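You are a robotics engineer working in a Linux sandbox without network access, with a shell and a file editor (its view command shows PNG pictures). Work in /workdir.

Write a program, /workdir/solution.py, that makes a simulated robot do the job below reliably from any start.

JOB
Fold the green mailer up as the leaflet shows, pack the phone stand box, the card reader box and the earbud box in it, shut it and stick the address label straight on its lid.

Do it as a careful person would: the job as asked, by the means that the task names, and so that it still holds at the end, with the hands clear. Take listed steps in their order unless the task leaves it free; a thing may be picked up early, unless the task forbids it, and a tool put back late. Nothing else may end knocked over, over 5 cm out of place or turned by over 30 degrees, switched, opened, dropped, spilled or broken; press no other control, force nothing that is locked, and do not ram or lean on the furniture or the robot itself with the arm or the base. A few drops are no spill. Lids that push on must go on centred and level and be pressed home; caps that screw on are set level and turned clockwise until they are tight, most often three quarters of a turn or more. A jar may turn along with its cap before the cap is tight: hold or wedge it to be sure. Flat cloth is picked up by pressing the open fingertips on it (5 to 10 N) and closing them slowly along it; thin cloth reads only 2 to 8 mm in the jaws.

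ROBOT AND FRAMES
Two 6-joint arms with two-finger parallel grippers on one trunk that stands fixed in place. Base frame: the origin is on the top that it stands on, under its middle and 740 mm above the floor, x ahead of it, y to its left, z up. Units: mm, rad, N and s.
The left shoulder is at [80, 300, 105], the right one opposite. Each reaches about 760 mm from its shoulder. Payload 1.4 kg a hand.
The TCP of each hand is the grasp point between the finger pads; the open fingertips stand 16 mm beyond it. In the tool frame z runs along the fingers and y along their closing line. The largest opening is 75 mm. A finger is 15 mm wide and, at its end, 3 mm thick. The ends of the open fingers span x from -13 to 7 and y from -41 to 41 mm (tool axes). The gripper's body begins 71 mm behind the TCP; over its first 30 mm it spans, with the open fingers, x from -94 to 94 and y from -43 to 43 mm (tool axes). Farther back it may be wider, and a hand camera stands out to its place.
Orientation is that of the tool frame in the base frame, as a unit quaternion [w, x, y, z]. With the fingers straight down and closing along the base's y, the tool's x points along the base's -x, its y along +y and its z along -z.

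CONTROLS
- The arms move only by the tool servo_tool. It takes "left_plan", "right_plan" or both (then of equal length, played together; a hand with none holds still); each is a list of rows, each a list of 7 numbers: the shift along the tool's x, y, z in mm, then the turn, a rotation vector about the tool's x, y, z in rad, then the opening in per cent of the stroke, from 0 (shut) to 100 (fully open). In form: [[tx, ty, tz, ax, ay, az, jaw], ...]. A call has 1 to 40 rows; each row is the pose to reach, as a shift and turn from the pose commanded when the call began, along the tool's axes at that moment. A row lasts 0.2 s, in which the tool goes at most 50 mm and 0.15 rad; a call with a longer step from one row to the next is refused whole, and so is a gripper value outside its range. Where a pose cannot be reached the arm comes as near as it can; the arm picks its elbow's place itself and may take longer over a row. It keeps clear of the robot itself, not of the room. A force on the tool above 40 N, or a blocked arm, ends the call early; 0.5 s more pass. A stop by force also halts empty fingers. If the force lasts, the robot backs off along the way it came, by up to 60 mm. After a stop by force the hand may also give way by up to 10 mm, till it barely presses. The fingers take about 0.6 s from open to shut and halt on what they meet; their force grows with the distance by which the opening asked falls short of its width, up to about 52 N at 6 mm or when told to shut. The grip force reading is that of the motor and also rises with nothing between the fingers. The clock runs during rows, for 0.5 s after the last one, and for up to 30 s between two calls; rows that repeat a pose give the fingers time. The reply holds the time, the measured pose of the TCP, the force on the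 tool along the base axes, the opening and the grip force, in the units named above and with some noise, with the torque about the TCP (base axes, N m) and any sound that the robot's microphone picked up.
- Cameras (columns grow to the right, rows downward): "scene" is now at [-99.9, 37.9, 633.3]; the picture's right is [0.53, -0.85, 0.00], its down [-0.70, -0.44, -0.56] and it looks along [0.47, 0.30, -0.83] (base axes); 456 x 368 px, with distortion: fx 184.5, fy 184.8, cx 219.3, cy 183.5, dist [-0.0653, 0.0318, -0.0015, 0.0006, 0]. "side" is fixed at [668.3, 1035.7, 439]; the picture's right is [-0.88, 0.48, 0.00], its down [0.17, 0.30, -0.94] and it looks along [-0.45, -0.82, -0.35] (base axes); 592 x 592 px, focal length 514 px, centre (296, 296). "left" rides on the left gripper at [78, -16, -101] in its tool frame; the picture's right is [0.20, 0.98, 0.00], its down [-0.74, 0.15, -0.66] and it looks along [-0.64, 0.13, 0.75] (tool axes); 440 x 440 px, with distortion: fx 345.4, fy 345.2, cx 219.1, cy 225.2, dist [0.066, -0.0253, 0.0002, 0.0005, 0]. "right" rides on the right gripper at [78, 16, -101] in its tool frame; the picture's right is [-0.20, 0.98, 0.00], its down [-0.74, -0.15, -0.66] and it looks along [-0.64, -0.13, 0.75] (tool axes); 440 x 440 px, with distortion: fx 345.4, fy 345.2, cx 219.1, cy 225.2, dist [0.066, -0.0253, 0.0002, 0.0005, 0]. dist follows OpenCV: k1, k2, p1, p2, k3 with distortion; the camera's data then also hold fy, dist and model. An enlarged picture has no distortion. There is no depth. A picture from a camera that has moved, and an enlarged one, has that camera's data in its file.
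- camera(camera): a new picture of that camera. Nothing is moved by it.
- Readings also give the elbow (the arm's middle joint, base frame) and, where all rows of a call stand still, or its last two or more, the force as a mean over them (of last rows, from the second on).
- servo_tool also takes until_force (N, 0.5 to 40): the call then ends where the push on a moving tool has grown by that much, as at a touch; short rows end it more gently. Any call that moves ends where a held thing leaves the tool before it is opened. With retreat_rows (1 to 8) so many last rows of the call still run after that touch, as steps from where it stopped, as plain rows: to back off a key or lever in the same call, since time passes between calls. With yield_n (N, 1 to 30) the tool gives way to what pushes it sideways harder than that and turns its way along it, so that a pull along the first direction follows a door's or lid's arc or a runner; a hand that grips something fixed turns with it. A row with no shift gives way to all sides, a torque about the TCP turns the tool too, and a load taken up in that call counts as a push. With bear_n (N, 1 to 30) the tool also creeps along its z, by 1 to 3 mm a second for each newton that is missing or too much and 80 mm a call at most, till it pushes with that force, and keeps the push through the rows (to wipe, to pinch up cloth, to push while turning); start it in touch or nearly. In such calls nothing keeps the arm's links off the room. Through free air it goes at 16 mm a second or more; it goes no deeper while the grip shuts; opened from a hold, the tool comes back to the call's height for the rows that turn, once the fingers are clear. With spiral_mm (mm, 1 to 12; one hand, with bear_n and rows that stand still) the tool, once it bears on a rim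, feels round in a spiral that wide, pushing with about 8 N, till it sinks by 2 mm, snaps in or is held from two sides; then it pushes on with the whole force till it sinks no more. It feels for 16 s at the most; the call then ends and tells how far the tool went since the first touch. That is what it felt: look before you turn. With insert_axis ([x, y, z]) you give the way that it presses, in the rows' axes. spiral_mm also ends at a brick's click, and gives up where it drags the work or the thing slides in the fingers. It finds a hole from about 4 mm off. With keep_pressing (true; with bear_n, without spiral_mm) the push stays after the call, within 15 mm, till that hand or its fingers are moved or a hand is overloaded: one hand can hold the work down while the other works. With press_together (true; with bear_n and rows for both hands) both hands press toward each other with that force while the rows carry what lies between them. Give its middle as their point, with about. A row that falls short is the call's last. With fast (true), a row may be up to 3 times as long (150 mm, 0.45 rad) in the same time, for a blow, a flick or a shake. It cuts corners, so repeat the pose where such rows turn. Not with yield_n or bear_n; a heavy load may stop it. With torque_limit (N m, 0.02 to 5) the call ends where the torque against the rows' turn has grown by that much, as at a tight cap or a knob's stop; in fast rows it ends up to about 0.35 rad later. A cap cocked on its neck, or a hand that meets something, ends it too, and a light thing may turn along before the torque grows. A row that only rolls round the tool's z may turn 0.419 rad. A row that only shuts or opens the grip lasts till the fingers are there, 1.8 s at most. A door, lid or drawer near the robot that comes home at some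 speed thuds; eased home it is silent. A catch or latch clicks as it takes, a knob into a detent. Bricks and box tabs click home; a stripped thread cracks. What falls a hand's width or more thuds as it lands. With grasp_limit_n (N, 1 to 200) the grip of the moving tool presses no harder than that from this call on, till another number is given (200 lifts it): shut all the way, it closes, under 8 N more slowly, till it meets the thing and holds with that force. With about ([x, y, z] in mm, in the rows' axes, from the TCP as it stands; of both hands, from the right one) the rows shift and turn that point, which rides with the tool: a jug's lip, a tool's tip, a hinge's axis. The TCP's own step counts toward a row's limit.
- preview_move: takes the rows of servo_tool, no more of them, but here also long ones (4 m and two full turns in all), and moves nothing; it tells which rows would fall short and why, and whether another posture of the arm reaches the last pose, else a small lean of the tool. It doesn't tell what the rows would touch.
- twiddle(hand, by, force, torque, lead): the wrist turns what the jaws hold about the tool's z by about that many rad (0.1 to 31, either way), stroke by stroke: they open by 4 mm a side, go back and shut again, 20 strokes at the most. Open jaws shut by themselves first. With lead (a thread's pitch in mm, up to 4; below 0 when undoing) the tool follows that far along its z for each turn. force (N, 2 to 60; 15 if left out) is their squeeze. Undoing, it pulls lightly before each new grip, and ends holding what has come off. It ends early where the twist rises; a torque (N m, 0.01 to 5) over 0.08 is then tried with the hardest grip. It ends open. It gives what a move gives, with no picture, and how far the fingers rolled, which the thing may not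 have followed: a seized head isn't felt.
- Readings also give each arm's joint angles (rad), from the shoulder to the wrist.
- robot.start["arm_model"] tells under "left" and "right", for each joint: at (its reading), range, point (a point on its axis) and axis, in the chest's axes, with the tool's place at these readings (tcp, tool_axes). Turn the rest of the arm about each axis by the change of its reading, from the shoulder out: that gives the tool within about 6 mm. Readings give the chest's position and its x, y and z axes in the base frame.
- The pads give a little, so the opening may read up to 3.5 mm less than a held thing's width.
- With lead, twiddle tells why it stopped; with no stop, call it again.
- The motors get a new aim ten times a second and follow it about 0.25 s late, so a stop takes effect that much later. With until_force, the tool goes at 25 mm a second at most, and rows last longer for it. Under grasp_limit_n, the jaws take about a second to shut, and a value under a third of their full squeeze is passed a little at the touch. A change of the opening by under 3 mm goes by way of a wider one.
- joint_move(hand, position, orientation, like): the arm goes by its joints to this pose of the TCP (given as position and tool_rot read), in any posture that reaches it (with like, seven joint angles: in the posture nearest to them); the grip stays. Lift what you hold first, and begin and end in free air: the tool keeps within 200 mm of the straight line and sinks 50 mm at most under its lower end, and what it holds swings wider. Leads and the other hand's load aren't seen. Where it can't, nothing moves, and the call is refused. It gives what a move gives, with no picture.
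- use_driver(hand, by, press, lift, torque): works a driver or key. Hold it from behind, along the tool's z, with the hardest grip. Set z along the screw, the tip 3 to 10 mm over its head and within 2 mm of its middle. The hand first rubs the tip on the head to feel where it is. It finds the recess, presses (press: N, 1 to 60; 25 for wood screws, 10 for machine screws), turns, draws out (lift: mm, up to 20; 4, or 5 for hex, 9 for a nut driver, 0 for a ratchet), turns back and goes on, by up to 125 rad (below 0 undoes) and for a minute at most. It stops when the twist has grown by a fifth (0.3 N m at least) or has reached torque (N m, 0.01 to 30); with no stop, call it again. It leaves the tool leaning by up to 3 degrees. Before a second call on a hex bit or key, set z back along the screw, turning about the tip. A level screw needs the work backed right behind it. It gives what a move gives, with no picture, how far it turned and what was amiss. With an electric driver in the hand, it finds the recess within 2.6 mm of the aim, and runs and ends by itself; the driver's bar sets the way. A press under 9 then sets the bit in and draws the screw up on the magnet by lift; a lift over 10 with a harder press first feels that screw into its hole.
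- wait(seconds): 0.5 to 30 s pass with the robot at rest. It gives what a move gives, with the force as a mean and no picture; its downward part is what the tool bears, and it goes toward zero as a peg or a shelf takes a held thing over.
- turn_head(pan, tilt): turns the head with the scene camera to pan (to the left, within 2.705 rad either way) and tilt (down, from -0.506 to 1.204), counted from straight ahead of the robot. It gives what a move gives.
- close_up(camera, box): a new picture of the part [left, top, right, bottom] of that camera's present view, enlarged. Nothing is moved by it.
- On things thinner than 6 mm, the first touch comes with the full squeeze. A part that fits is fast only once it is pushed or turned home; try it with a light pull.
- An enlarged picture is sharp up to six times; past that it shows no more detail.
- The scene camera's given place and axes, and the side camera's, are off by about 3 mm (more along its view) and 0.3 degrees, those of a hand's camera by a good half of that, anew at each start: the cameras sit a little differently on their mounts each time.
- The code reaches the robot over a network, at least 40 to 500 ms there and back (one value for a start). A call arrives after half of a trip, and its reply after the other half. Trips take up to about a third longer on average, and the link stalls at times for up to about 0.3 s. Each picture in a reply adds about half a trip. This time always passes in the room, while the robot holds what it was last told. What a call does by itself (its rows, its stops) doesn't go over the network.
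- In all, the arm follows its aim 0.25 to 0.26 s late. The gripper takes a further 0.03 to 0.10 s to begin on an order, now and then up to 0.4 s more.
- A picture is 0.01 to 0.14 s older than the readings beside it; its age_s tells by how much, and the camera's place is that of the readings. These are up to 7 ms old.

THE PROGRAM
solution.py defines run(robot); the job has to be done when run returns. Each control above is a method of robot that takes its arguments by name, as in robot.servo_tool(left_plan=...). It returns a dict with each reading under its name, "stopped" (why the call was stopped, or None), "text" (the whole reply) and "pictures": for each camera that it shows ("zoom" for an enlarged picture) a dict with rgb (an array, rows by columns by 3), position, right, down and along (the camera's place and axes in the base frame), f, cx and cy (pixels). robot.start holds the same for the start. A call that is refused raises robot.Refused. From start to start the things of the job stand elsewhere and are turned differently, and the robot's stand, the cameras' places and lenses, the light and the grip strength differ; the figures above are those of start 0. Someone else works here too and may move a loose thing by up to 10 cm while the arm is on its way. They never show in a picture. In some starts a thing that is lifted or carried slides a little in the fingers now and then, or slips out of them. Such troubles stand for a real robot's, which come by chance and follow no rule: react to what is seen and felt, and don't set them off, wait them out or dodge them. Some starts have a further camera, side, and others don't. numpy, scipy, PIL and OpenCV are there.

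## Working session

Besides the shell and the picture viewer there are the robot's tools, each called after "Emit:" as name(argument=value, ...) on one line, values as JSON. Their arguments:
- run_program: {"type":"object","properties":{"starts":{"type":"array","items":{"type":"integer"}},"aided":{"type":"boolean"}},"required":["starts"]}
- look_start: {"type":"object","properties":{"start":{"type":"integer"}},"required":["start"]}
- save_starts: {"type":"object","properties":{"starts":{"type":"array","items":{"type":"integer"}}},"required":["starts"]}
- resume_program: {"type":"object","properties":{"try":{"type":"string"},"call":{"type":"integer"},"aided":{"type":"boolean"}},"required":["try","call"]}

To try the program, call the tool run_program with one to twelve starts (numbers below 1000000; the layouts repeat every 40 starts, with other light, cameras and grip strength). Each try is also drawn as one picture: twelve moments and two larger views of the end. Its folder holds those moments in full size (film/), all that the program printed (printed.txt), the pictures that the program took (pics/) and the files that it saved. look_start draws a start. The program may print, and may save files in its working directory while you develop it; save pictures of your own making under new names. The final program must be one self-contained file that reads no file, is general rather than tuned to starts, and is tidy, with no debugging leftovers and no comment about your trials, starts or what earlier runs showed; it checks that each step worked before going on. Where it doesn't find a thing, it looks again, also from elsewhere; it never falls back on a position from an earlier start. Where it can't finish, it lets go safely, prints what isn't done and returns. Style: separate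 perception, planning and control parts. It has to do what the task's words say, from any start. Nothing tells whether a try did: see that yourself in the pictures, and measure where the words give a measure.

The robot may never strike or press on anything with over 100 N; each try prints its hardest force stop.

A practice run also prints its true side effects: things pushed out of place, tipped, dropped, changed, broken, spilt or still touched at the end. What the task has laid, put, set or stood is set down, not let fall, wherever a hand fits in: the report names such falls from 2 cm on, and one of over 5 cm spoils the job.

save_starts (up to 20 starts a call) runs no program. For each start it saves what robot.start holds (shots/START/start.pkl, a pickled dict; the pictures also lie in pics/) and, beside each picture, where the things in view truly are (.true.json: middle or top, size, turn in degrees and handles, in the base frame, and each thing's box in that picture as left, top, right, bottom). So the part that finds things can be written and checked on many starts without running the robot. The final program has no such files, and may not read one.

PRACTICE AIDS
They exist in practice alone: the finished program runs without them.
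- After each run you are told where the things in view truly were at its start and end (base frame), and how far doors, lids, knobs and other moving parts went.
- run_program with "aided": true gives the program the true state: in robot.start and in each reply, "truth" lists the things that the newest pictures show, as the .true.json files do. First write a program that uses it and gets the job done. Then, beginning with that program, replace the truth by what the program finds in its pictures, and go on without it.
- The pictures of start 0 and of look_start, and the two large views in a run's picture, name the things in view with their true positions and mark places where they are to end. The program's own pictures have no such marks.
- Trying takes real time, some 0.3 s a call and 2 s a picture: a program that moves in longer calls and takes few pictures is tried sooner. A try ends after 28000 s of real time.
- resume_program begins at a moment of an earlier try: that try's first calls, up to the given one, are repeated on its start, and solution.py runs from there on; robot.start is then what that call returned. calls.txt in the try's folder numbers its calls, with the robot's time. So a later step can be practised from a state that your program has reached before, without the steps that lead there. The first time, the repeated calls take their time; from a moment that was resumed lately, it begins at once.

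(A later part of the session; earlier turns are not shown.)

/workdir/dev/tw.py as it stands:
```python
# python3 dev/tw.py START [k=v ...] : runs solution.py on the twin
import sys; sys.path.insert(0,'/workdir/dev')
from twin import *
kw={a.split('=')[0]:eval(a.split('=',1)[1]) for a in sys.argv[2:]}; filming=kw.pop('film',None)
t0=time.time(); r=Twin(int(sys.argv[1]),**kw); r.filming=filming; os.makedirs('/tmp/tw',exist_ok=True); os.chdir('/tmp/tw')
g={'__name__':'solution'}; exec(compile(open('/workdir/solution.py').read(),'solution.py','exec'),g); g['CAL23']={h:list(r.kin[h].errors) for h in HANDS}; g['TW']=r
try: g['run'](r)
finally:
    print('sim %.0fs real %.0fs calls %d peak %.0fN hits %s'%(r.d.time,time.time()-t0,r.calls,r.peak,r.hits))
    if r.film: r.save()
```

```bash
cd /workdir; cat dev/p6_work.py; cat dev/p8_job.py
```

```text
# ----------------------------------------------------------------------------
# Control, part 2: carrying out plans
# ----------------------------------------------------------------------------

SQUEEZE = 13


class Hands:
    """Takes the hands through free air and along the stations of a plan."""

    def __init__(self, arms, eyes):
        self.arms, self.eyes = arms, eyes
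        self.room = Room({hand: arms[hand].kin for hand in HANDS}, np.eye(4), {})
        self.angles = {}
        self.rng = np.random.default_rng(0)
        self.holder = self.carrier = None

    def refresh(self):
        self.room.place, self.room.things, self.angles = self.eyes.place, self.eyes.solids(), self.eyes.angles

    def expect(self, *args, **more):
        self.eyes.expect(*args, **more)
        self.refresh()

    def glance(self, hand):
        """Lines a hand up with the mailer by its own camera."""
        was = self.room.place
        self.eyes.track(self.eyes.hand_view(hand))
        self.refresh()
        distance, turn = gap(was, self.room.place)
        if distance + 150 * turn > 25:
            raise Trouble("the mailer has moved")

    def balls(self, hand):
        arm = self.arms[hand]
        return coarse(arm_balls(arm.kin, arm.true_q, arm.opening))

    def check(self, why):
        if why:
            raise Trouble(why)

    def way(self, hand, start, goal, openings, solids, balls, load=None):
        """Rows that lead through free air from some true joint angles to others, or None."""
        kin = self.arms[hand].kin
        way = route(kin, start, goal, openings, solids, balls, self.rng, load)
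        return way and [(stop - kin.departure(stop - kin.errors[:6]), np.zeros(6), jaw if load is None else 0) for stop, jaw in way]

    def travel(self, *orders):
        """Takes the first of some orders for which the ways are free; each is a list of hand, true joint angles and opening."""
        solids = self.room.solids(self.angles)
        for legs in orders:
            now, ways = {hand: (self.arms[hand].true_q, self.arms[hand].opening) for hand in HANDS}, []
            for hand, q, opening in legs:
                balls = coarse(arm_balls(self.arms[other(hand)].kin, *now[other(hand)]))
                ways.append({hand: self.way(hand, now[hand][0], q, (now[hand][1], opening), solids, [balls])})
                now[hand] = q, opening
                if not ways[-1][hand]:
                    break
            else:
                for way in ways:
                    self.check(self.arms.play(way, grasp_limit_n=200))
                return
        raise Trouble("there is no free way for the hands")

    def leg(self, hand, station):
        return hand, self.arms[hand].kin.solve(self.room.place @ station.pose)[0], station.opening

    def legs_aside(self, hand, balls):
        """The leg that takes a hand clear of some balls, if it is not."""
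        arm = self.arms[hand]
        if clearance(arm_balls(arm.kin, arm.true_q[None], arm.opening), {}, balls, ("table",))[0] > 20:
            return []
        q = np.column_stack([*grid(np.linspace(-1.6, 0.6, 12), (-0.2, 0.1, 0.4), (0.9, 1.3), (0.6, 1.1), [np.pi / 2], [0.0])])
        free = clearance(arm_balls(arm.kin, q, arm.opening), self.room.solids(self.angles), [*balls, self.balls(other(hand))])
        return [(hand, q[np.argmin(np.abs(q - arm.true_q) @ [3, 1, 1, 1, 1, 1] - free)], arm.jaw)]

    def make_way(self, hand, balls):
        self.travel(self.legs_aside(hand, balls))

    def passage(self, leg):
        """The balls that an arm passes through on the straight way to a leg's end, with room to spare."""
        arm = self.arms[leg[0]]
        return coarse(arm_balls(arm.kin, np.linspace(arm.true_q, leg[1], 6), arm.opening)) + [0, 0, 0, 15]

    def prepare(self, plan):
        """Brings the hands to the start of a plan, the holder pressing."""
        work, idle = self.leg(plan.hand, plan.stations[0]), other(plan.hand)
        if plan.holder:
            hold = self.leg(idle, plan.holder[-1])
            self.travel(self.legs_aside(plan.hand, [self.passage(hold)]) + [hold, work], self.legs_aside(idle, [self.passage(work)]) + [work, hold])
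            self.glance(idle)
            self.hold(idle, plan.holder)
        else:
            self.travel(self.legs_aside(idle, [self.passage(work), self.room.sweep(plan.hand, plan.stations)]) + [work])

    def goal(self, station, force=NO_FORCE, opening=None):
        return Goal(self.room.place_at(station) @ station.pose, station.opening if opening is None else opening, force, station.spot)

    def hold(self, hand, stations):
        """Presses the mailer down."""
        self.press(hand, self.room.place @ stations[-2].pose, PRESS)
        self.holder = hand

    def let_go(self):
        hand, self.holder = self.holder, None
        if hand:
            self.arms.move({hand: [Goal(force=-EZ * PRESS / 3), Goal(shift(14 * EZ) @ self.arms[hand].aim)]})

    def come_free(self):
        """After trouble: lets go of the mailer where it is and draws the hands back along their fingers."""
        self.let_go()
        hand, self.carrier = self.carrier, None
        if hand:
            self.arms.move({hand: [Goal(opening=45)]}, hold=3, grasp_limit_n=200)
        for hand in HANDS:
            arm = self.arms[hand]
            if arm.tip[2] < 75:
                self.arms.move({hand: [Goal(shift(-60 * arm.aim[:3, 2]) @ arm.aim)]}, step=12)

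    def step(self, hand, goals, **options):
        """Moves the working hand; the holding hand leans against its push."""
        paths = {hand: goals}
        if self.holder:
            paths[self.holder] = [Goal(force=-EZ * PRESS - 0.5 * goal.force * [1, 1, 0]) for goal in goals]
        self.check(self.arms.move(paths, **options))

    def follow(self, hand, stations, effort=0.0):
        """Goes along stations, pushing as hard as it takes where they say so. Returns that force and what it lacks, mm."""
        arm, lag = self.arms[hand], 0.0
        for station in stations:
            if station.push is None:
                effort = 0.0
                self.step(hand, [self.goal(station)], step=12 if station.touch and station.tag != "near" else 25)
                if station.tag == "near":
                    self.glance(hand)
                    self.step(hand, [self.goal(station)])
                    self.arms.settle([hand])
                self.trace(hand, station, effort, 0)
                continue
            push, effort = self.room.place[:3, :3] @ station.push, max(effort, 3.0 * bool(station.grip and station.push[2] > 0.2))
            for _ in range(4 if station is stations[-1] else 2):
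                goal = self.goal(station, effort * push)
                self.step(hand, [goal], step=10)
                lag = (apply(goal.pose, station.spot) - apply(arm.pose, station.spot)) @ push
                self.trace(hand, station, effort, lag)
                if abs(lag) > 1:
                    effort = np.clip(effort + 0.9 * lag / max(push @ arm.softness(station.spot) @ push, 0.8), 0, 18)
                if abs(lag) < (1.5 if station is stations[-1] else 6):
                    break
        return effort, lag

    def trace(self, hand, station, effort, lag):
        pass

    def press(self, hand, T, force, spot=(1, 0, TIP)):
        """Sets the tool down at about a pose and presses there. Gives the pose at the height that it was found."""
        self.step(hand, [Goal(shift(4 * EZ) @ T), Goal(shift(-5 * EZ) @ T)], step=4, hold=1)
        height = (apply(self.arms[hand].pose, spot) - apply(T, spot))[2]
        self.trace(hand, Station(T[None], 0, {}, spot=spot, tag="feel"), force, height)
        T = shift(height * EZ) @ T
        self.step(hand, [Goal(T, force=-force * t * EZ, spot=spot) for t in (0.6, 1)])
        return T

    def transfer(self, plan, name):
        """Carries a box from where the hand's camera finds it."""
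        hand, arm, was = plan.hand, self.arms[plan.hand], self.room.things[name]
        above, take, lifted, over, near, put, off = plan.stations
        place = self.room.place
        self.prepare(plan)
        found = self.eyes.find_box(self.eyes.hand_view(hand), name)
        self.refresh()
        box = self.room.things[name]
        distance, turn = gap(was.pose, box.pose)
        if not found or distance + 60 * turn > 30:
            raise Trouble(f"the {name} is not where it was")
        source = box.pose @ inv(was.pose) @ place
        held, solids = inv(source @ take.pose), self.room.solids(self.angles)
        del solids[name]
        ends = arm.kin.solve(np.array([source @ lifted.pose, place @ over.pose]))[0]
        way = self.way(hand, *ends, [box.size[1]] * 2, solids, [self.balls(other(hand))], apply(held, box.corners))
        if not way:
            raise Trouble(f"there is no free way for the {name}")
        self.step(hand, [Goal(shift(22 * EZ) @ source @ take.pose)])
        self.arms.settle([hand], tolerance=2)
        self.step(hand, [Goal(source @ take.pose)], step=12)
        self.step(hand, [Goal(opening=0)], hold=2, grasp_limit_n=35)
        if abs(arm.opening - box.size[1]) > 5:
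            self.step(hand, [Goal(opening=take.opening), Goal(source @ above.pose)], grasp_limit_n=200)
            raise Trouble(f"the {name} was missed")
        self.step(hand, [Goal(source @ lifted.pose)])
        if self.arms.play({hand: way}) and abs(arm.opening - box.size[1]) > 5:
            raise Trouble(f"the {name} slipped from the hand")
        self.arms.move({hand: [Goal(place @ over.pose), Goal(place @ near.pose)]}, step=20)
        self.arms.settle([hand])
        self.arms.move({hand: [Goal(place @ put.pose)]}, step=10)
        self.step(hand, [Goal(opening=put.opening)], hold=1, grasp_limit_n=200)
        self.step(hand, [Goal(place @ off.pose)], step=15)
        T = place @ put.pose @ held @ box.pose
        self.eyes.belief.put(name, [*T[:2, 3], yaw_of(T)], [4, 4, 0.08])
        found = self.eyes.find_box(self.eyes.hand_view(hand), name) or self.eyes.find_box(self.eyes.whole_view(), name)
        self.refresh()
        if not found:
            raise Trouble(f"the {name} was lost on the way")

    def take_wall(self, plan):
        """Grips the front wall, which stands it upright."""
        hand, (above, astride, grip) = plan.hand, plan.stations[:3]
        self.prepare(Plan(0, hand, plan.stations))
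        self.glance(hand)
        self.follow(hand, [astride])
        self.carrier = hand
        self.step(hand, [self.goal(grip, opening=8), self.goal(grip, opening=0)], step=2, hold=3, grasp_limit_n=200)
        self.trace(hand, grip, 0, 0)
        if not 0.8 < self.arms[hand].opening < 8:
            raise Trouble("the front wall was not gripped")

    def free_wall(self, plan, grip, off, above):
        self.step(plan.hand, [self.goal(grip, opening=8), self.goal(off)], step=2)
        self.step(plan.hand, [self.goal(above)])
        self.carrier = None

    def carry(self, hand, stations):
        self.step(hand, [self.goal(s, opening=0) for s in stations], step=14, turn=0.06)
        self.trace(hand, stations[-1], 0, 0)

    def slide(self, plan):
        """Moves the mailer by its front wall."""
        self.take_wall(plan)
        self.carry(plan.hand, plan.stations[3:-2])
        self.arms.settle([plan.hand], tolerance=2)
        self.free_wall(plan, *plan.stations[-3:])
        self.expect(place=plan.stations[-1].place, slip=4)

    def bend_front(self, plan, seconds):
        """Folds the front wall far over in the fingers and holds it so, that it may stay upright."""
        self.take_wall(plan)
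        over, hand = plan.stations[3:-2], plan.hand
        self.carry(hand, over[:-1])
        self.arms.settle([hand], tries=2)
        self.arms.wait(seconds)
        self.trace(hand, over[-2], 0, 0)
        self.carry(hand, over[-2::-1] + over[-1:])
        self.free_wall(plan, *plan.stations[-3:])
        self.expect({"front": 90, "front ear+": -18, "front ear-": -18}, 8, slip=4)

    def crease_back(self, plan, seconds):
        """Lifts the floor by the front wall while the other hand pins the back wall to the table."""
        hand, place = plan.hand, self.room.place
        self.take_wall(plan)
        self.room.place, self.angles = place, plan.stations[2].angles
        self.travel([self.leg(other(hand), plan.holder[-1])])
        self.hold(other(hand), plan.holder)
        up, down = ([s for s in plan.stations if s.tag == tag] for tag in ("up", "down"))
        self.carry(hand, up)
        self.arms.wait(seconds)
        self.trace(hand, up[-1], 0, 0)
        self.carry(hand, down[:1])
        self.let_go()
        self.room.place, self.angles = down[0].place, down[0].angles
        self.make_way(other(hand), [self.room.sweep(hand, down), *[card_balls(s.place, s.angles) for s in down]])
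        self.room.place = place
        self.carry(hand, down[1:])
        self.free_wall(plan, *plan.stations[-3:])
        self.expect({"back": down[0].angles["back"]}, 10, slip=6)

    def pinch(self, plan, name, wanted):
        """Pinches a flap up, again and again till it should rest at the angle wanted."""
        hand, arm = plan.hand, self.arms[plan.hand]
        self.prepare(plan)
        _, near, _, down, *lift = plan.stations
        self.follow(hand, [near])
        first, length = -1 if lift[-1].pose[2, 1] > 0 else 1, FLAPS[name][0]
        axis, most = self.room.place[:3, :3] @ PANELS[name].axis, np.degrees(gap(down.pose, lift[-1].pose)[1])
        T, corners = self.room.place @ down.pose, tip_corners(down.opening, first)
        inner = corners[apply(T, corners)[:, 2] < apply(T, corners)[:, 2].min() + 1].mean(0)
        middle = inner * [1, 0, 1]
        seated = self.press(hand, turn_about(apply(T, inner), -axis * CARD / down.opening) @ T, PRESS, middle)
        seated = turn_about(apply(seated, middle), axis * (rotvec(arm.pose[:3, :3] @ seated[:3, :3].T) @ axis)) @ seated
        rest, held = self.angles.get(name, 0) + self.angles.get("top" + name[-1], 0), True
        pivot = by_crease = apply(seated, inner)

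        def rolled(angle, width, opening=None, share=1.0, press=PRESS):
            """The hand rolled about the inner fingertip, which bears that share more of the push than the outer one."""
            spot = inner + first * (width - down.opening) / 2 * EY
            T = turn_about(pivot, axis * np.radians(angle)) @ seated
            return Goal(shift(pivot - apply(T, spot)) @ T, opening, -press * EZ, middle + (spot - middle) * share)

        def holds(goals, squeeze, **options):
            why = self.arms.move({hand: goals}, turn=0.1, grasp_limit_n=squeeze, **options)
            if why: print("   ", why[:90])
            self.trace(hand, down, 0, np.degrees(rotvec(arm.pose[:3, :3] @ seated[:3, :3].T) @ axis))
            return not why and arm.opening > (42 if rest < 10 else 8)

        for _ in range(4):
            reach, flat, roll = length * np.cos(np.radians(rest)), rest < 10, 3
            held = holds([rolled(3 * t, reach + 3, 0, t) for t in [0, 0, 0, *np.linspace(0, 1, 28 if flat else 6)]], 7)
            if held and flat:
                held = holds([rolled(a, arm.opening, share=t) for a, t in ((1.5, 0.5), (0, 0), (-1, -0.3))], 7, hold=3)
                pivot = pivot * EZ + apply(arm.pose, inner + first * (arm.opening + 2 - down.opening) / 2 * EY) * [1, 1, 0]
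                held = held and holds([rolled(a, arm.opening + 2, share=t) for a, t in ((-1, -0.3), (-1, -0.3), (0, 0.3), (1, 1))], SQUEEZE)
            if held:
                roll = most
                held = holds([rolled(a, arm.opening + 2) for a in np.linspace(4, most, 13)], SQUEEZE if flat else 11, hold=6)
            if held:
                rest = max(rest, rest_after(most - 10 + np.degrees(np.arccos(min((arm.opening + 5.5) / length, 1)))))
            self.arms.move({hand: [rolled(roll, FULL, FULL, press=PRESS / 2), rolled(3, FULL, press=0)]}, step=6, turn=0.1, grasp_limit_n=200)
            if not held or rest >= wanted:
                break
            pivot = by_crease - 2 * self.room.place[:3, :3] @ outward(name)
            self.step(hand, [Goal(shift(5 * EZ) @ arm.aim), Goal(shift(5 * EZ) @ rolled(3, FULL).pose), rolled(0, FULL, share=0, press=0)])
        self.step(hand, [Goal(shift(-65 * arm.aim[:3, 2]) @ arm.aim)], step=12)
        self.expect({name: rest}, 8 if held else 30, slip=4)

    def fold(self, plan, seconds, name, rest):
        """Pushes a panel along a plan, holds it there for a while, and eases it back to where it rests."""
        self.prepare(plan)
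        effort, lag = self.follow(plan.hand, plan.stations[1:])
        if seconds:
            self.arms.wait(seconds)
        self.trace(plan.hand, plan.stations[-1], effort, lag)
        pushes = [s for s in plan.stations if s.push is not None][::-1]
        last = next((s for s in pushes if s.angles[name] < rest - 5), pushes[-1])
        back = pushes[1:pushes.index(last) + 1]
        R = self.room.place[:3, :3]
        goals = [self.goal(s, R @ s.push * effort * 0.7 * max(0, s.angles[name] - rest) / (pushes[0].angles[name] - rest)) for s in back]
        self.step(plan.hand, goals + [Goal(shift(-8 * R @ last.push) @ self.room.place @ last.pose)], step=14)
        self.let_go()
        self.expect({name: rest}, 8, slip=4)

    def roll(self, plan, tag):
        """Rolls an inner wall over and squeezes it against the outer one till its tabs are home."""
        hand, (*rolling, squeeze, loose, off) = plan.hand, plan.stations
        self.prepare(plan)
        self.follow(hand, rolling)
        self.step(hand, [self.goal(squeeze), Goal(opening=0)], step=4, hold=3, grasp_limit_n=200)
        self.trace(hand, squeeze, 0, 0)
        self.step(hand, [self.goal(loose)], hold=1)
        self.trace(hand, loose, 0, 0)
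        self.step(hand, [self.goal(off)])
        self.let_go()
        self.expect(side_at(self.angles, tag, 90, 180), 8, slip=4)


# ----------------------------------------------------------------------------
# The job, step by step
# ----------------------------------------------------------------------------

class Job(Hands):

    def __init__(self, robot):
        arms = Arms(robot)
        super().__init__(arms, Eyes(arms))

    def attempt(self, step, *args, tries=4):
        """Runs a step; after trouble it frees the hands, looks again and starts the step anew."""
        for left in range(tries)[::-1]:
            try:
                return step(*args)
            except Trouble as trouble:
                print(f"{step.__name__}: {trouble}")
                self.come_free()
                self.room.caution += 8 * ("robot's body" in str(trouble))
                if not left:
                    raise
                self.look_round()

    def look(self, *hands):
        """Looks at the mailer from the head and from some hands."""
        for hand in hands:
            self.eyes.track(self.eyes.hand_view(hand))
        self.eyes.track(self.eyes.head_view(apply(self.eyes.place, (-50, 0, 40)), 230))
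        self.refresh()

    def look_round(self):
        self.look()
        view = self.eyes.whole_view()
        self.eyes.ground.add(view)
        for name in ("label", *ITEMS):
            self.eyes.find_box(view, name)
        self.refresh()

    def survey(self):
        """Finds the things, and learns how each arm errs by looking at the blank from several postures."""
        eyes, view = self.eyes, self.eyes.scene_view(self.eyes.head)
        if not eyes.find_blank(view):
            raise Trouble("the mailer was not found")
        for name in ("label", *ITEMS):
            eyes.find_box(view, name)
        self.refresh()
        aims = apply(self.room.place, [(x, y, 0) for x in (-90, 0, 80) for y in (-130, 0, 130)])
        for hand in sorted(HANDS, key=lambda h: np.linalg.norm(self.arms[h].tip - aims[4])):
            arm, used = self.arms[hand], []
            self.make_way(other(hand), [np.array([[*aims[4][:2], z, 200] for z in (100, 300)])])
            for _ in range(8):
                q = lookouts(self.room, {}, hand, arm.mount, aims, (260, 380), self.rng, [self.balls(other(hand))])
                fresh = np.min([np.minimum(np.linalg.norm(q - each, axis=1), 1.3) for each in used], 0) if used else 0
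                self.travel([(hand, q[np.argmax(fresh - 0.3 * np.linalg.norm(q - arm.true_q, axis=1))], FULL)])
                if eyes.fit(eyes.hand_view(hand), "mailer", (12, 7, 4, 2.5, 2), rough=len(used) < 3):
                    used.append(arm.true_q)
                self.refresh()
                if len(used) == 5:
                    break
            else:
                raise Trouble(f"the {hand} arm could not be calibrated")
        for point in ((200, -500), (200, 500), self.room.place[:2, 3]):
            view = eyes.turn_head(point)
            eyes.ground.add(view)
            for name in ("label", *ITEMS):
                if name not in eyes.belief:
                    eyes.find_box(view, name)
        self.room.table = eyes.ground.outline()
        self.refresh()

    def park(self, name, places):
        """Moves a box out of the way of the blank at some places, if it is in it."""
        box = self.room.things[name]
        if distance_to_blank(box.corners[:, :2], places).min() < 70:
            plan = plan_transfer(self.room, self.angles, name, parking(self.room, self.eyes.ground, name, places))
            if plan:
                self.transfer(plan, name)

    def planned(self, plan):
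        if plan is None:
            raise Trouble("no way to do it was found")
        return plan

    def arranged(self, places, planner, *args):
        """A plan for a move. Where it cannot be done as the mailer lies, that is first moved to one of some places."""
        places = list(places)
        plan = planner(self.room, self.angles, *args)
        while plan is None and places:
            place = places.pop(0)
            if self.room.card_clearance(place, self.angles) > 5 and planner(self.room.at(place), self.angles, *args):
                self.move_mailer(place, 10)
                plan = planner(self.room, self.angles, *args)
        return self.planned(plan)

    def lift(self, name, wanted):
        """Pinches a flap up till it rests at an angle."""
        plan = self.arranged(FLAT_PLACES * (name != "front"), plan_pinch, name)
        self.pinch(plan, name, wanted)
        self.look(plan.hand)
        if self.angles[name] + self.angles.get("top" + name[-1], 0) < wanted - 6:
            raise Trouble(f"the {name} flap did not stay up")

    def move_mailer(self, goal, tolerance=30):
        for _ in range(5):
            distance, turn = gap(self.room.place, goal)
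            if distance + 150 * turn < tolerance:
                return
            plan = self.planned(plan_slide(self.room, self.angles, goal))
            self.slide(plan)
            self.look(plan.hand)
        raise Trouble("the mailer did not follow")

    def stand_front(self):
        plan = self.arranged(FLAT_PLACES, plan_bend_front)
        self.bend_front(plan, 15)
        self.look(plan.hand)

    def lift_back(self):
        plan = self.arranged(FLAT_PLACES, plan_crease_back)
        self.crease_back(plan, 14)
        self.look(plan.hand)

    def stand_back(self):
        plan = self.arranged(BACK_PLACES, plan_fold_back)
        self.fold(plan, 15, "back", 90)
        self.look(plan.hand)

    def turn_ear(self, name):
        plan = self.arranged(FLAT_PLACES, plan_ear, name)
        self.fold(plan, 10, name, 85)
        self.look(plan.hand)

    def curl(self, tag):
        plan = self.arranged(SIDE_PLACES[tag], plan_curl, tag)
        self.fold(plan, 3, "outer" + tag, 45)
        self.look(plan.hand)

    def lock_side(self, tag):
        plan = self.arranged(SIDE_PLACES[tag], plan_roll, tag)
        self.roll(plan, tag)
        self.look(plan.hand)
```

```bash
cd /workdir; cat dev/x.py dev/e.py dev/b.sh dev/tws.sh; cat dev/p3_ctl.py
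```

```text
# ---- dev experiment helper (aided)
import os
TN={'front':'front wall','back':'back wall','lid':'lid','tuck':'tuck flap'}
for t_,s_ in (('+','right'),('-','left')):
    for a_,b_ in (('front ear','front ear'),('back ear','back ear'),('outer','outer wall'),('top','wall top'),('inner','inner wall'),('wing','lid wing')): TN[a_+t_]=s_+' '+b_
class Proxy:
    def __init__(s,robot): s.r=robot; s.n=0; s.start=robot.start; s.Refused=robot.Refused; s.tr={}; s.last=[]; s.t=0; s.note(robot.start)
    def note(s,r):
        T=r.get('truth') or []; s.truth=T; s.t=r.get('time_s',s.t)
        for t in T: s.tr[t['name'].replace('green mailer ','')]=t
        s.last=[t['name'].replace('green mailer ','') for t in T]
        for l in r.get('text','').splitlines():
            if 'heard' in l or 'sound' in l.lower(): print('  SOUND',l[:100])
    def __getattr__(s,k):
        def f(**a): s.n+=1; r=getattr(s.r,k)(**a); s.note(r); return r
        return f
def ang(a): return ' '.join('%s=%.0f'%(k.replace('ront ear','e').replace('ack ear','e'),v) for k,v in a.items() if abs(v)>1.5)
class XE(Eyes):
    TRUE=True; LOG=False
    def truth_angles(s): R=s.robot; return {n:R.tr[t]['now'] for n,t in TN.items() if t in R.last}
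    def track(s,view):
        R=s.robot; ta=s.truth_angles(); before=copy.deepcopy(s.belief)
        if s.TRUE: s.expect(ta,0.7)
        ok=Eyes.track(s,view); z,n,met=s.belief.last
        o=''
        if 'green mailer' in R.last:
            m=R.tr['green mailer']; o='err %s %.1f'%(np.round(s.place[:2,3]-m['centre'][:2]).astype(int),wrap(np.degrees(yaw_of(s.place))-m['yaw'],90))
        if s.LOG or not ok: print('   see',view.source,ok,'%d/%d'%(met.sum(),len(met)),o)
        s.k=getattr(s,'k',0)+1; v=copy.copy(view); v.eye=None; v.known={}; v.smooth=v.shares=None
        dump((v,before['mailer'],before.spread('mailer'),s.belief['mailer'],ta,ok,R.truth),'v%03d.pkl'%s.k)
        return ok
class X(Job):
    @staticmethod
    def get(robot,verbose=1):
        P=Proxy(robot)
        if 'arm_model' in robot.start and robot.start.get('time_s',0)<2:
            c=X.__new__(X); A=Arms(P); Hands.__init__(c,A,XE(A)); c.done=[]; c.n=0; c.side=View(robot.start['pictures']['side']) if 'side' in robot.start['pictures'] else None
        else:
            t0=robot.start['time_s']; print('t0',t0)
            for f in sorted(glob.glob('/workdir/runs/*/ck_*.pkl'),key=lambda f:(abs(float(f.split('_')[-1][:-4])-t0)//3,-int(f.split('/')[3][:3])))[:12]:
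                c,P.n,P.tr=undump(f); e=max(np.abs(c.arms[h].q-np.array(robot.start[h+'_joint angles'])[JOINTS]).max() for h in HANDS)
                if e<.02: break
            else: raise Exception('no checkpoint')
            print('resumed',f)
        if 'TW' in globals():
            M=TW.body('floor'); c.eyes.belief.put('mailer',np.r_[M[:2,3],yaw_of(M),np.zeros(len(CARD_SHAPE.creases))],np.full(3+len(CARD_SHAPE.creases),.01)); c.expect(TW.angles(),.7)
            for h in HANDS: c.eyes.belief.put(h,0*Kinematics.SPREAD,Kinematics.SPREAD*.01)
            for n in TW.loose:
                if n in ITEMS: B=TW.body(n); c.eyes.belief.put(n,[*B[:2,3],yaw_of(B)],[1,1,.01])
            c.eyes.recall(c.eyes.belief); c.refresh(); X.look_round=X.look; c.first=os.environ['FROM']; c.side=None
        c.robot=c.arms.robot=c.eyes.robot=P; c.verbose=verbose; c.room.__dict__.setdefault('caution',0); return c
    def do(s,tag,f,*a,tries=2):
        if getattr(s,'first',None) in (tag,None): s.first=None
        if tag in s.done or s.first: return
        t=time.time(); s.attempt(f,*a,tries=tries); s.done.append(tag); s.obs(tag); P=s.robot; s.arms.wait(0.5)
        s.robot=s.arms.robot=s.eyes.robot=None
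        dump((s,P.n,P.tr),'ck_%s_%.1f.pkl'%(tag.replace(' ','_'),P.t)); s.robot=s.arms.robot=s.eyes.robot=P
        M=s.room.place; print('DONE',tag,'call',P.n,'t=%.0f'%P.t,np.round(M[:2,3]),'%.0f'%np.degrees(yaw_of(M)),ang(s.angles))
    def look(s,*h):
        Job.look(s,*h)
        if s.eyes.TRUE and s.side and len(s.eyes.truth_angles())<14:
            s.snap(apply(s.room.place,(-30,0,40)),170,'side'); s.expect(s.eyes.truth_angles(),0.7)
    def way(s,hand,start,goal,openings,solids,balls,load=None):
        w=Job.way(s,hand,start,goal,openings,solids,balls,load)
        if not w:
            kin=s.arms[hand].kin; f=lambda q,o:'%.0f/%.0f'%(clearance(arm_balls(kin,q[None],o),solids,balls)[0],own_clearance(kin,arm_balls(kin,q[None],o))[0])
            print('   noway',hand,np.round(np.degrees(start)),f(start,openings[0]),np.round(np.degrees(goal)),f(goal,openings[1]))
            s.nw=getattr(s,'nw',0)+1; dump((hand,kin,start,goal,openings,solids,balls,load),'noway%d.pkl'%s.nw)
        return w
    def obs(s,tag): pass
    def snap(s,P,half=100,tag=''):
        if s.side is None: return
        c=s.side; uv=c.project(np.array(P,float)); k=c.f[0]*half/apply(inv(c.pose),P)[2]
        try: r=s.arms.take(s.robot.close_up(camera='side',box=[int(uv[0]-k),int(uv[1]-k),int(uv[0]+k),int(uv[1]+k)]))
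        except s.robot.Refused: return
        s.save(r['pictures']['zoom'],tag)
    def cam(s,cam,tag=''): s.save(s.arms.take(s.robot.camera(camera=cam))['pictures'][cam],tag)
    def save(s,p,tag):
        s.n+=1; cv2.imwrite('s%02d_%s.png'%(s.n,tag.replace(' ','_')),(255*(p['rgb'][:,:,::-1]/255.)**0.7).astype(np.uint8))
    def trace(s,h,st,effort,lag):
        if not s.verbose: return
        if st.tag=='feel': print('  feel %.1f'%lag); return
        if s.verbose==2 and st.tag=='down': s.snap(s.arms[h].tip,55,'down')
        A=s.arms; R=s.robot; a=A[h]; B=inv(s.room.place); now={n:R.tr[t]['now'] for n,t in TN.items() if t in R.last and (abs(R.tr[t]['now']-s.angles.get(n,0))>2.5 or abs(st.angles.get(n,0)-s.angles.get(n,0))>2.5)}
        m=R.tr.get('green mailer'); err=apply(B@a.pose,st.spot)-apply(st.pose,st.spot)
        print(' ',st.tag or '',np.round(apply(B@a.pose,st.spot)).astype(int),'e',np.round(err).astype(int),'f%.0f l%.1f'%(effort,lag),'w%.1f g%.0f'%(a.opening,a.grip),np.round(B[:3,:3]@a.force).astype(int),'M%s y%.0f t%.0f'%(np.round(apply(B,m['centre'])[:2]).astype(int),wrap(m['yaw']-np.degrees(yaw_of(s.room.place)),90),m.get('tilt',0)) if 'green mailer' in R.last else '',ang(now))
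    def planned(s,plan):
        plan=Job.planned(s,plan)
        f=lambda T:'b%.0f d%.0f'%(bearing_of(T[:3,2]),np.degrees(np.arcsin(-T[2,2])))
        if s.verbose: print('PLAN',plan.hand,'%.1f'%plan.cost,f(plan.stations[0].pose),'->',f(plan.stations[-1].pose),'hold '+str(np.round(apply(plan.holder[-2].pose,(0,0,TIP))[:2]))+f(plan.holder[-2].pose) if plan.holder else '')
        return plan

import sys,traceback
def run(robot):
    out=sys.stdout; sys.stdout=open('log.txt','w',1)
    try: main(robot)
    except Exception as e: traceback.print_exc(limit=-3,file=sys.stdout); print(repr(e)[:100],file=out)
    finally: sys.stdout=out
def main(robot):
    c=X.get(robot,1); W=FLAT_PLACES[0]
    c.do('survey',c.survey)
    for n in ITEMS:
        if n in c.room.things: c.do('park '+n[:4],c.park,n,[blend(c.room.place,W,t) for t in (0,.5,1)]+places((310,0,-10),(310,0,20),(310,0,45)))
    c.do('pf',c.lift,'front',45,tries=4)
    c.do('slide',c.move_mailer,W,15)
    for t in '-+': c.do('pi'+t,c.lift,'inner'+t,20,tries=3)
    c.do('bend',c.stand_front)
    c.do('crease',c.lift_back)
    c.do('back',c.stand_back)
    for n in ('front ear-','back ear-','front ear+','back ear+'): c.do(n,c.turn_ear,n)
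    for t in '-+':
        c.do('turn'+t,c.move_mailer,SIDE_PLACES[t][0],20)
        c.do('curl'+t,c.curl,t); c.do('roll'+t,c.lock_side,t,tries=1)
cd /workdir; cat dev/p0_geom.py dev/p1_see.py dev/p2_arm.py dev/p7_eyes.py dev/p4_plan.py dev/p5_moves.py dev/p3_ctl.py dev/p6_work.py dev/p8_job.py dev/dbg.py dev/x.py dev/e.py > solution.py; python3 -m py_compile solution.py
# sh dev/tws.sh FROM angles x,y,yawdeg [more]
cd /workdir; export MALLOC_TRIM_THRESHOLD_=1000000000 MALLOC_MMAP_THRESHOLD_=1000000000; sh dev/b.sh; rm -f /tmp/tw/*; F="$1"; A="$2"; P="$3"; shift 3
FROM="$F" timeout 560 python3 dev/tw.py 18 "angles=$A" "place=(lambda x,y,a:flat_pose(x,y,np.radians(a)))($P)" errors=False "$@"


# ----------------------------------------------------------------------------
# Control, part 1: moving the arms
# ----------------------------------------------------------------------------

LAG = np.array([0.7, 3.0, 1.5, 10, 9.5, 8]) * 1e-3  # by how much friction keeps each turning joint behind its aim
NO_FORCE = np.zeros(3)


class Trouble(Exception):
    """A step did not work."""


def read_pose(reply, hand):
    w, x, y, z = reply[hand + "_tool_rot"]
    return pose(Rotation.from_quat([x, y, z, w]).as_matrix(), reply[hand + "_position"])


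class Goal:
    """A true tool pose, a jaw opening, and the force that a spot of the tool is to exert there. None keeps what was."""

    def __init__(self, pose=None, opening=None, force=NO_FORCE, spot=(0, 0, TIP)):
        self.pose, self.opening, self.force, self.spot = pose, opening, force, spot


class Arm:
    """What is known of one arm: its readings, and the aim that it was last given."""

    def __init__(self, hand, start):
        self.hand = hand
        self.kin = Kinematics(start["arm_model"][hand], np.array(start["chest position"]))
        self.heading = np.zeros(6)
        self.q = self.kin.rest.copy()
        self.read(start)
        self.aim_here()
        self.jaw = min(self.opening, FULL)
        self.mount = inv(self.read_pose) @ View(start["pictures"][hand]).pose

    def read(self, reply):
        q = np.array(reply[self.hand + "_joint angles"])[JOINTS]
        self.heading = np.clip(self.heading + (q - self.q) / 0.004, -1, 1)
        self.q, self.read_pose = q, read_pose(reply, self.hand)
        self.opening = reply[self.hand + "_gripper_width"]
        self.grip = reply[self.hand + "_finger_force"]
        self.force = np.array(reply[self.hand + "_force"])

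    def aim_here(self):
        self.q_aim, self.sent = self.q.copy(), self.read_pose
        self.trim, self.drive, self.give = np.zeros((3, 6))

    @property
    def true_q(self):
        return self.q + self.kin.departure(self.q, self.heading)

    @property
    def pose(self):
        """Where the tool truly is."""
        return self.kin.forward(self.true_q)

    @property
    def aim(self):
        return self.kin.true_pose(self.q_aim)

    @property
    def tip(self):
        return apply(self.pose, (0, 0, TIP))

    def camera(self, q, heading, errors):
        """Where the hand's camera is at some readings, if the arm errs so."""
        tool = self.kin.frame_for(errors) @ self.kin.as_read(q + self.kin.departure(q, heading, errors))
        return tool @ self.mount @ pose(rot(errors[27:30]), errors[24:27])

    def softness(self, spot):
        """The matrix that turns a force at a spot of the tool into the mm that it gives."""
        levers = self.kin.levers(self.q, spot)
        return levers.T @ (levers / STIFFNESS[:, None]) / 1000


class Arms:
    """Moves both arms along paths of true tool poses."""

    def __init__(self, robot):
        self.robot = robot
        self.arm = {hand: Arm(hand, robot.start) for hand in HANDS}
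        self.reply = robot.start

    def __getitem__(self, hand):
        return self.arm[hand]

    def take(self, reply):
        self.reply = reply
        if "left_position" in reply:
            for arm in self.arm.values():
                arm.read(reply)
        return reply

    def wait(self, seconds):
        self.take(self.robot.wait(seconds=seconds))

    def move(self, paths, step=30.0, turn=0.12, hold=0, **options):
        """Runs paths {hand: [Goal, ...]} side by side in straight pieces. Returns None, or why the move ended early."""
        stops = {}
        for hand, path in paths.items():
            arm = self.arm[hand]
            stops[hand] = [(arm.aim, arm.give, arm.jaw)]
            for goal in path:
                T, _, jaw = stops[hand][-1]
                T = T if goal.pose is None else goal.pose
                give = arm.kin.yielding(arm.kin.inverse(T), goal.force, goal.spot)
                stops[hand].append((T, give, jaw if goal.opening is None else goal.opening))
        rows = {hand: [] for hand in paths}
        for i in range(1, max(len(s) for s in stops.values())):
            ends = {hand: (s[min(i, len(s)) - 1], s[min(i, len(s) - 1)]) for hand, s in stops.items()}
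            gaps = [gap(a[0], b[0]) for a, b in ends.values()]
            count = max(1, *(int(np.ceil(max(d / step, a / turn) - 1e-3)) for d, a in gaps))
            for hand, (a, b) in ends.items():
                for t in np.arange(1, count + 1) / count:
                    q = self.arm[hand].kin.inverse(blend(a[0], b[0], t))
                    rows[hand].append((q, a[1] + (b[1] - a[1]) * t, a[2] + (b[2] - a[2]) * t))
        return self.play({hand: r + r[-1:] * hold for hand, r in rows.items()}, **options)

    def play(self, rows, **options):
        """Runs rows {hand: [(joint readings, the joints' give, opening), ...]} of equal length."""
        rows = self.within_limits(rows, 2.8 if options.get("fast") else 1)
        for first in range(0, len(next(iter(rows.values()))), 40):
            plans, last = {}, {}
            for hand, all_rows in rows.items():
                arm, plans[hand + "_plan"] = self.arm[hand], []
                for q, give, jaw in all_rows[first:first + 40]:
                    arm.drive = np.clip(arm.drive + (q - arm.q_aim) / 0.003, -1, 1)
                    arm.trim = arm.trim * np.exp(-np.abs(q - arm.q_aim).max())
                    arm.q_aim, arm.give, arm.jaw = q, give, jaw
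                    T = arm.kin.as_read(np.clip(q + give + arm.trim + LAG * arm.drive, arm.kin.low, arm.kin.high))
                    D = inv(arm.sent) @ T
                    plans[hand + "_plan"].append([*map(float, D[:3, 3]), *map(float, rotvec(D[:3, :3])),
                                                  float(np.clip(100 * jaw / FULL, 0, 100))])
                    last[hand] = T
            reply = self.take(self.robot.servo_tool(**plans, **options))
            short = [line for line in reply["text"].splitlines() if "out of reach" in line or "short by" in line]
            for hand in rows:
                arm = self.arm[hand]
                arm.sent = last[hand]
                if reply["stopped"] or any(line.startswith(hand) for line in short):
                    arm.aim_here()
            if reply["stopped"] or short:
                return reply["stopped"] or short[0]
        return None

    def within_limits(self, rows, pace):
        """The same rows, with more put in wherever a step would be too long."""
        def fill(a, b):
            share = 0
            for hand in rows:
                ends = np.array([a[hand][0] + a[hand][1], b[hand][0] + b[hand][1]])
                distance, angle = gap(*self.arm[hand].kin.forward(ends))
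                share = max(share, distance / 38 / pace, angle / 0.105 / pace, np.abs(ends[0] - ends[1]).max() / 0.2 / pace)
            if share <= 1:
                return [b]
            count = int(np.ceil(share))
            parts = [{h: tuple(u + (v - u) * i / count for u, v in zip(a[h], b[h])) for h in rows} for i in range(count + 1)]
            return [row for pair in zip(parts, parts[1:]) for row in fill(*pair)]

        done = [{hand: (self.arm[hand].q_aim, self.arm[hand].give, self.arm[hand].jaw) for hand in rows}]
        for row in zip(*rows.values()):
            done += fill(done[-1], dict(zip(rows, row)))
        return {hand: [row[hand] for row in done[1:]] for hand in rows}

    def settle(self, hands, tries=3, tolerance=0.8):
        """Trims the aims in free air until the tools stand where they are wanted."""
        for _ in range(tries):
            off = [self.arm[h] for h in hands if np.linalg.norm(self.arm[h].tip - apply(self.arm[h].aim, (0, 0, TIP))) > tolerance]
            if not off:
                break
            for arm in off:
                arm.trim = np.clip(arm.trim + 0.7 * (arm.q_aim - arm.q), -0.03, 0.03)
            self.play({arm.hand: [(arm.q_aim, arm.give, arm.jaw)] * 2 for arm in off})
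```

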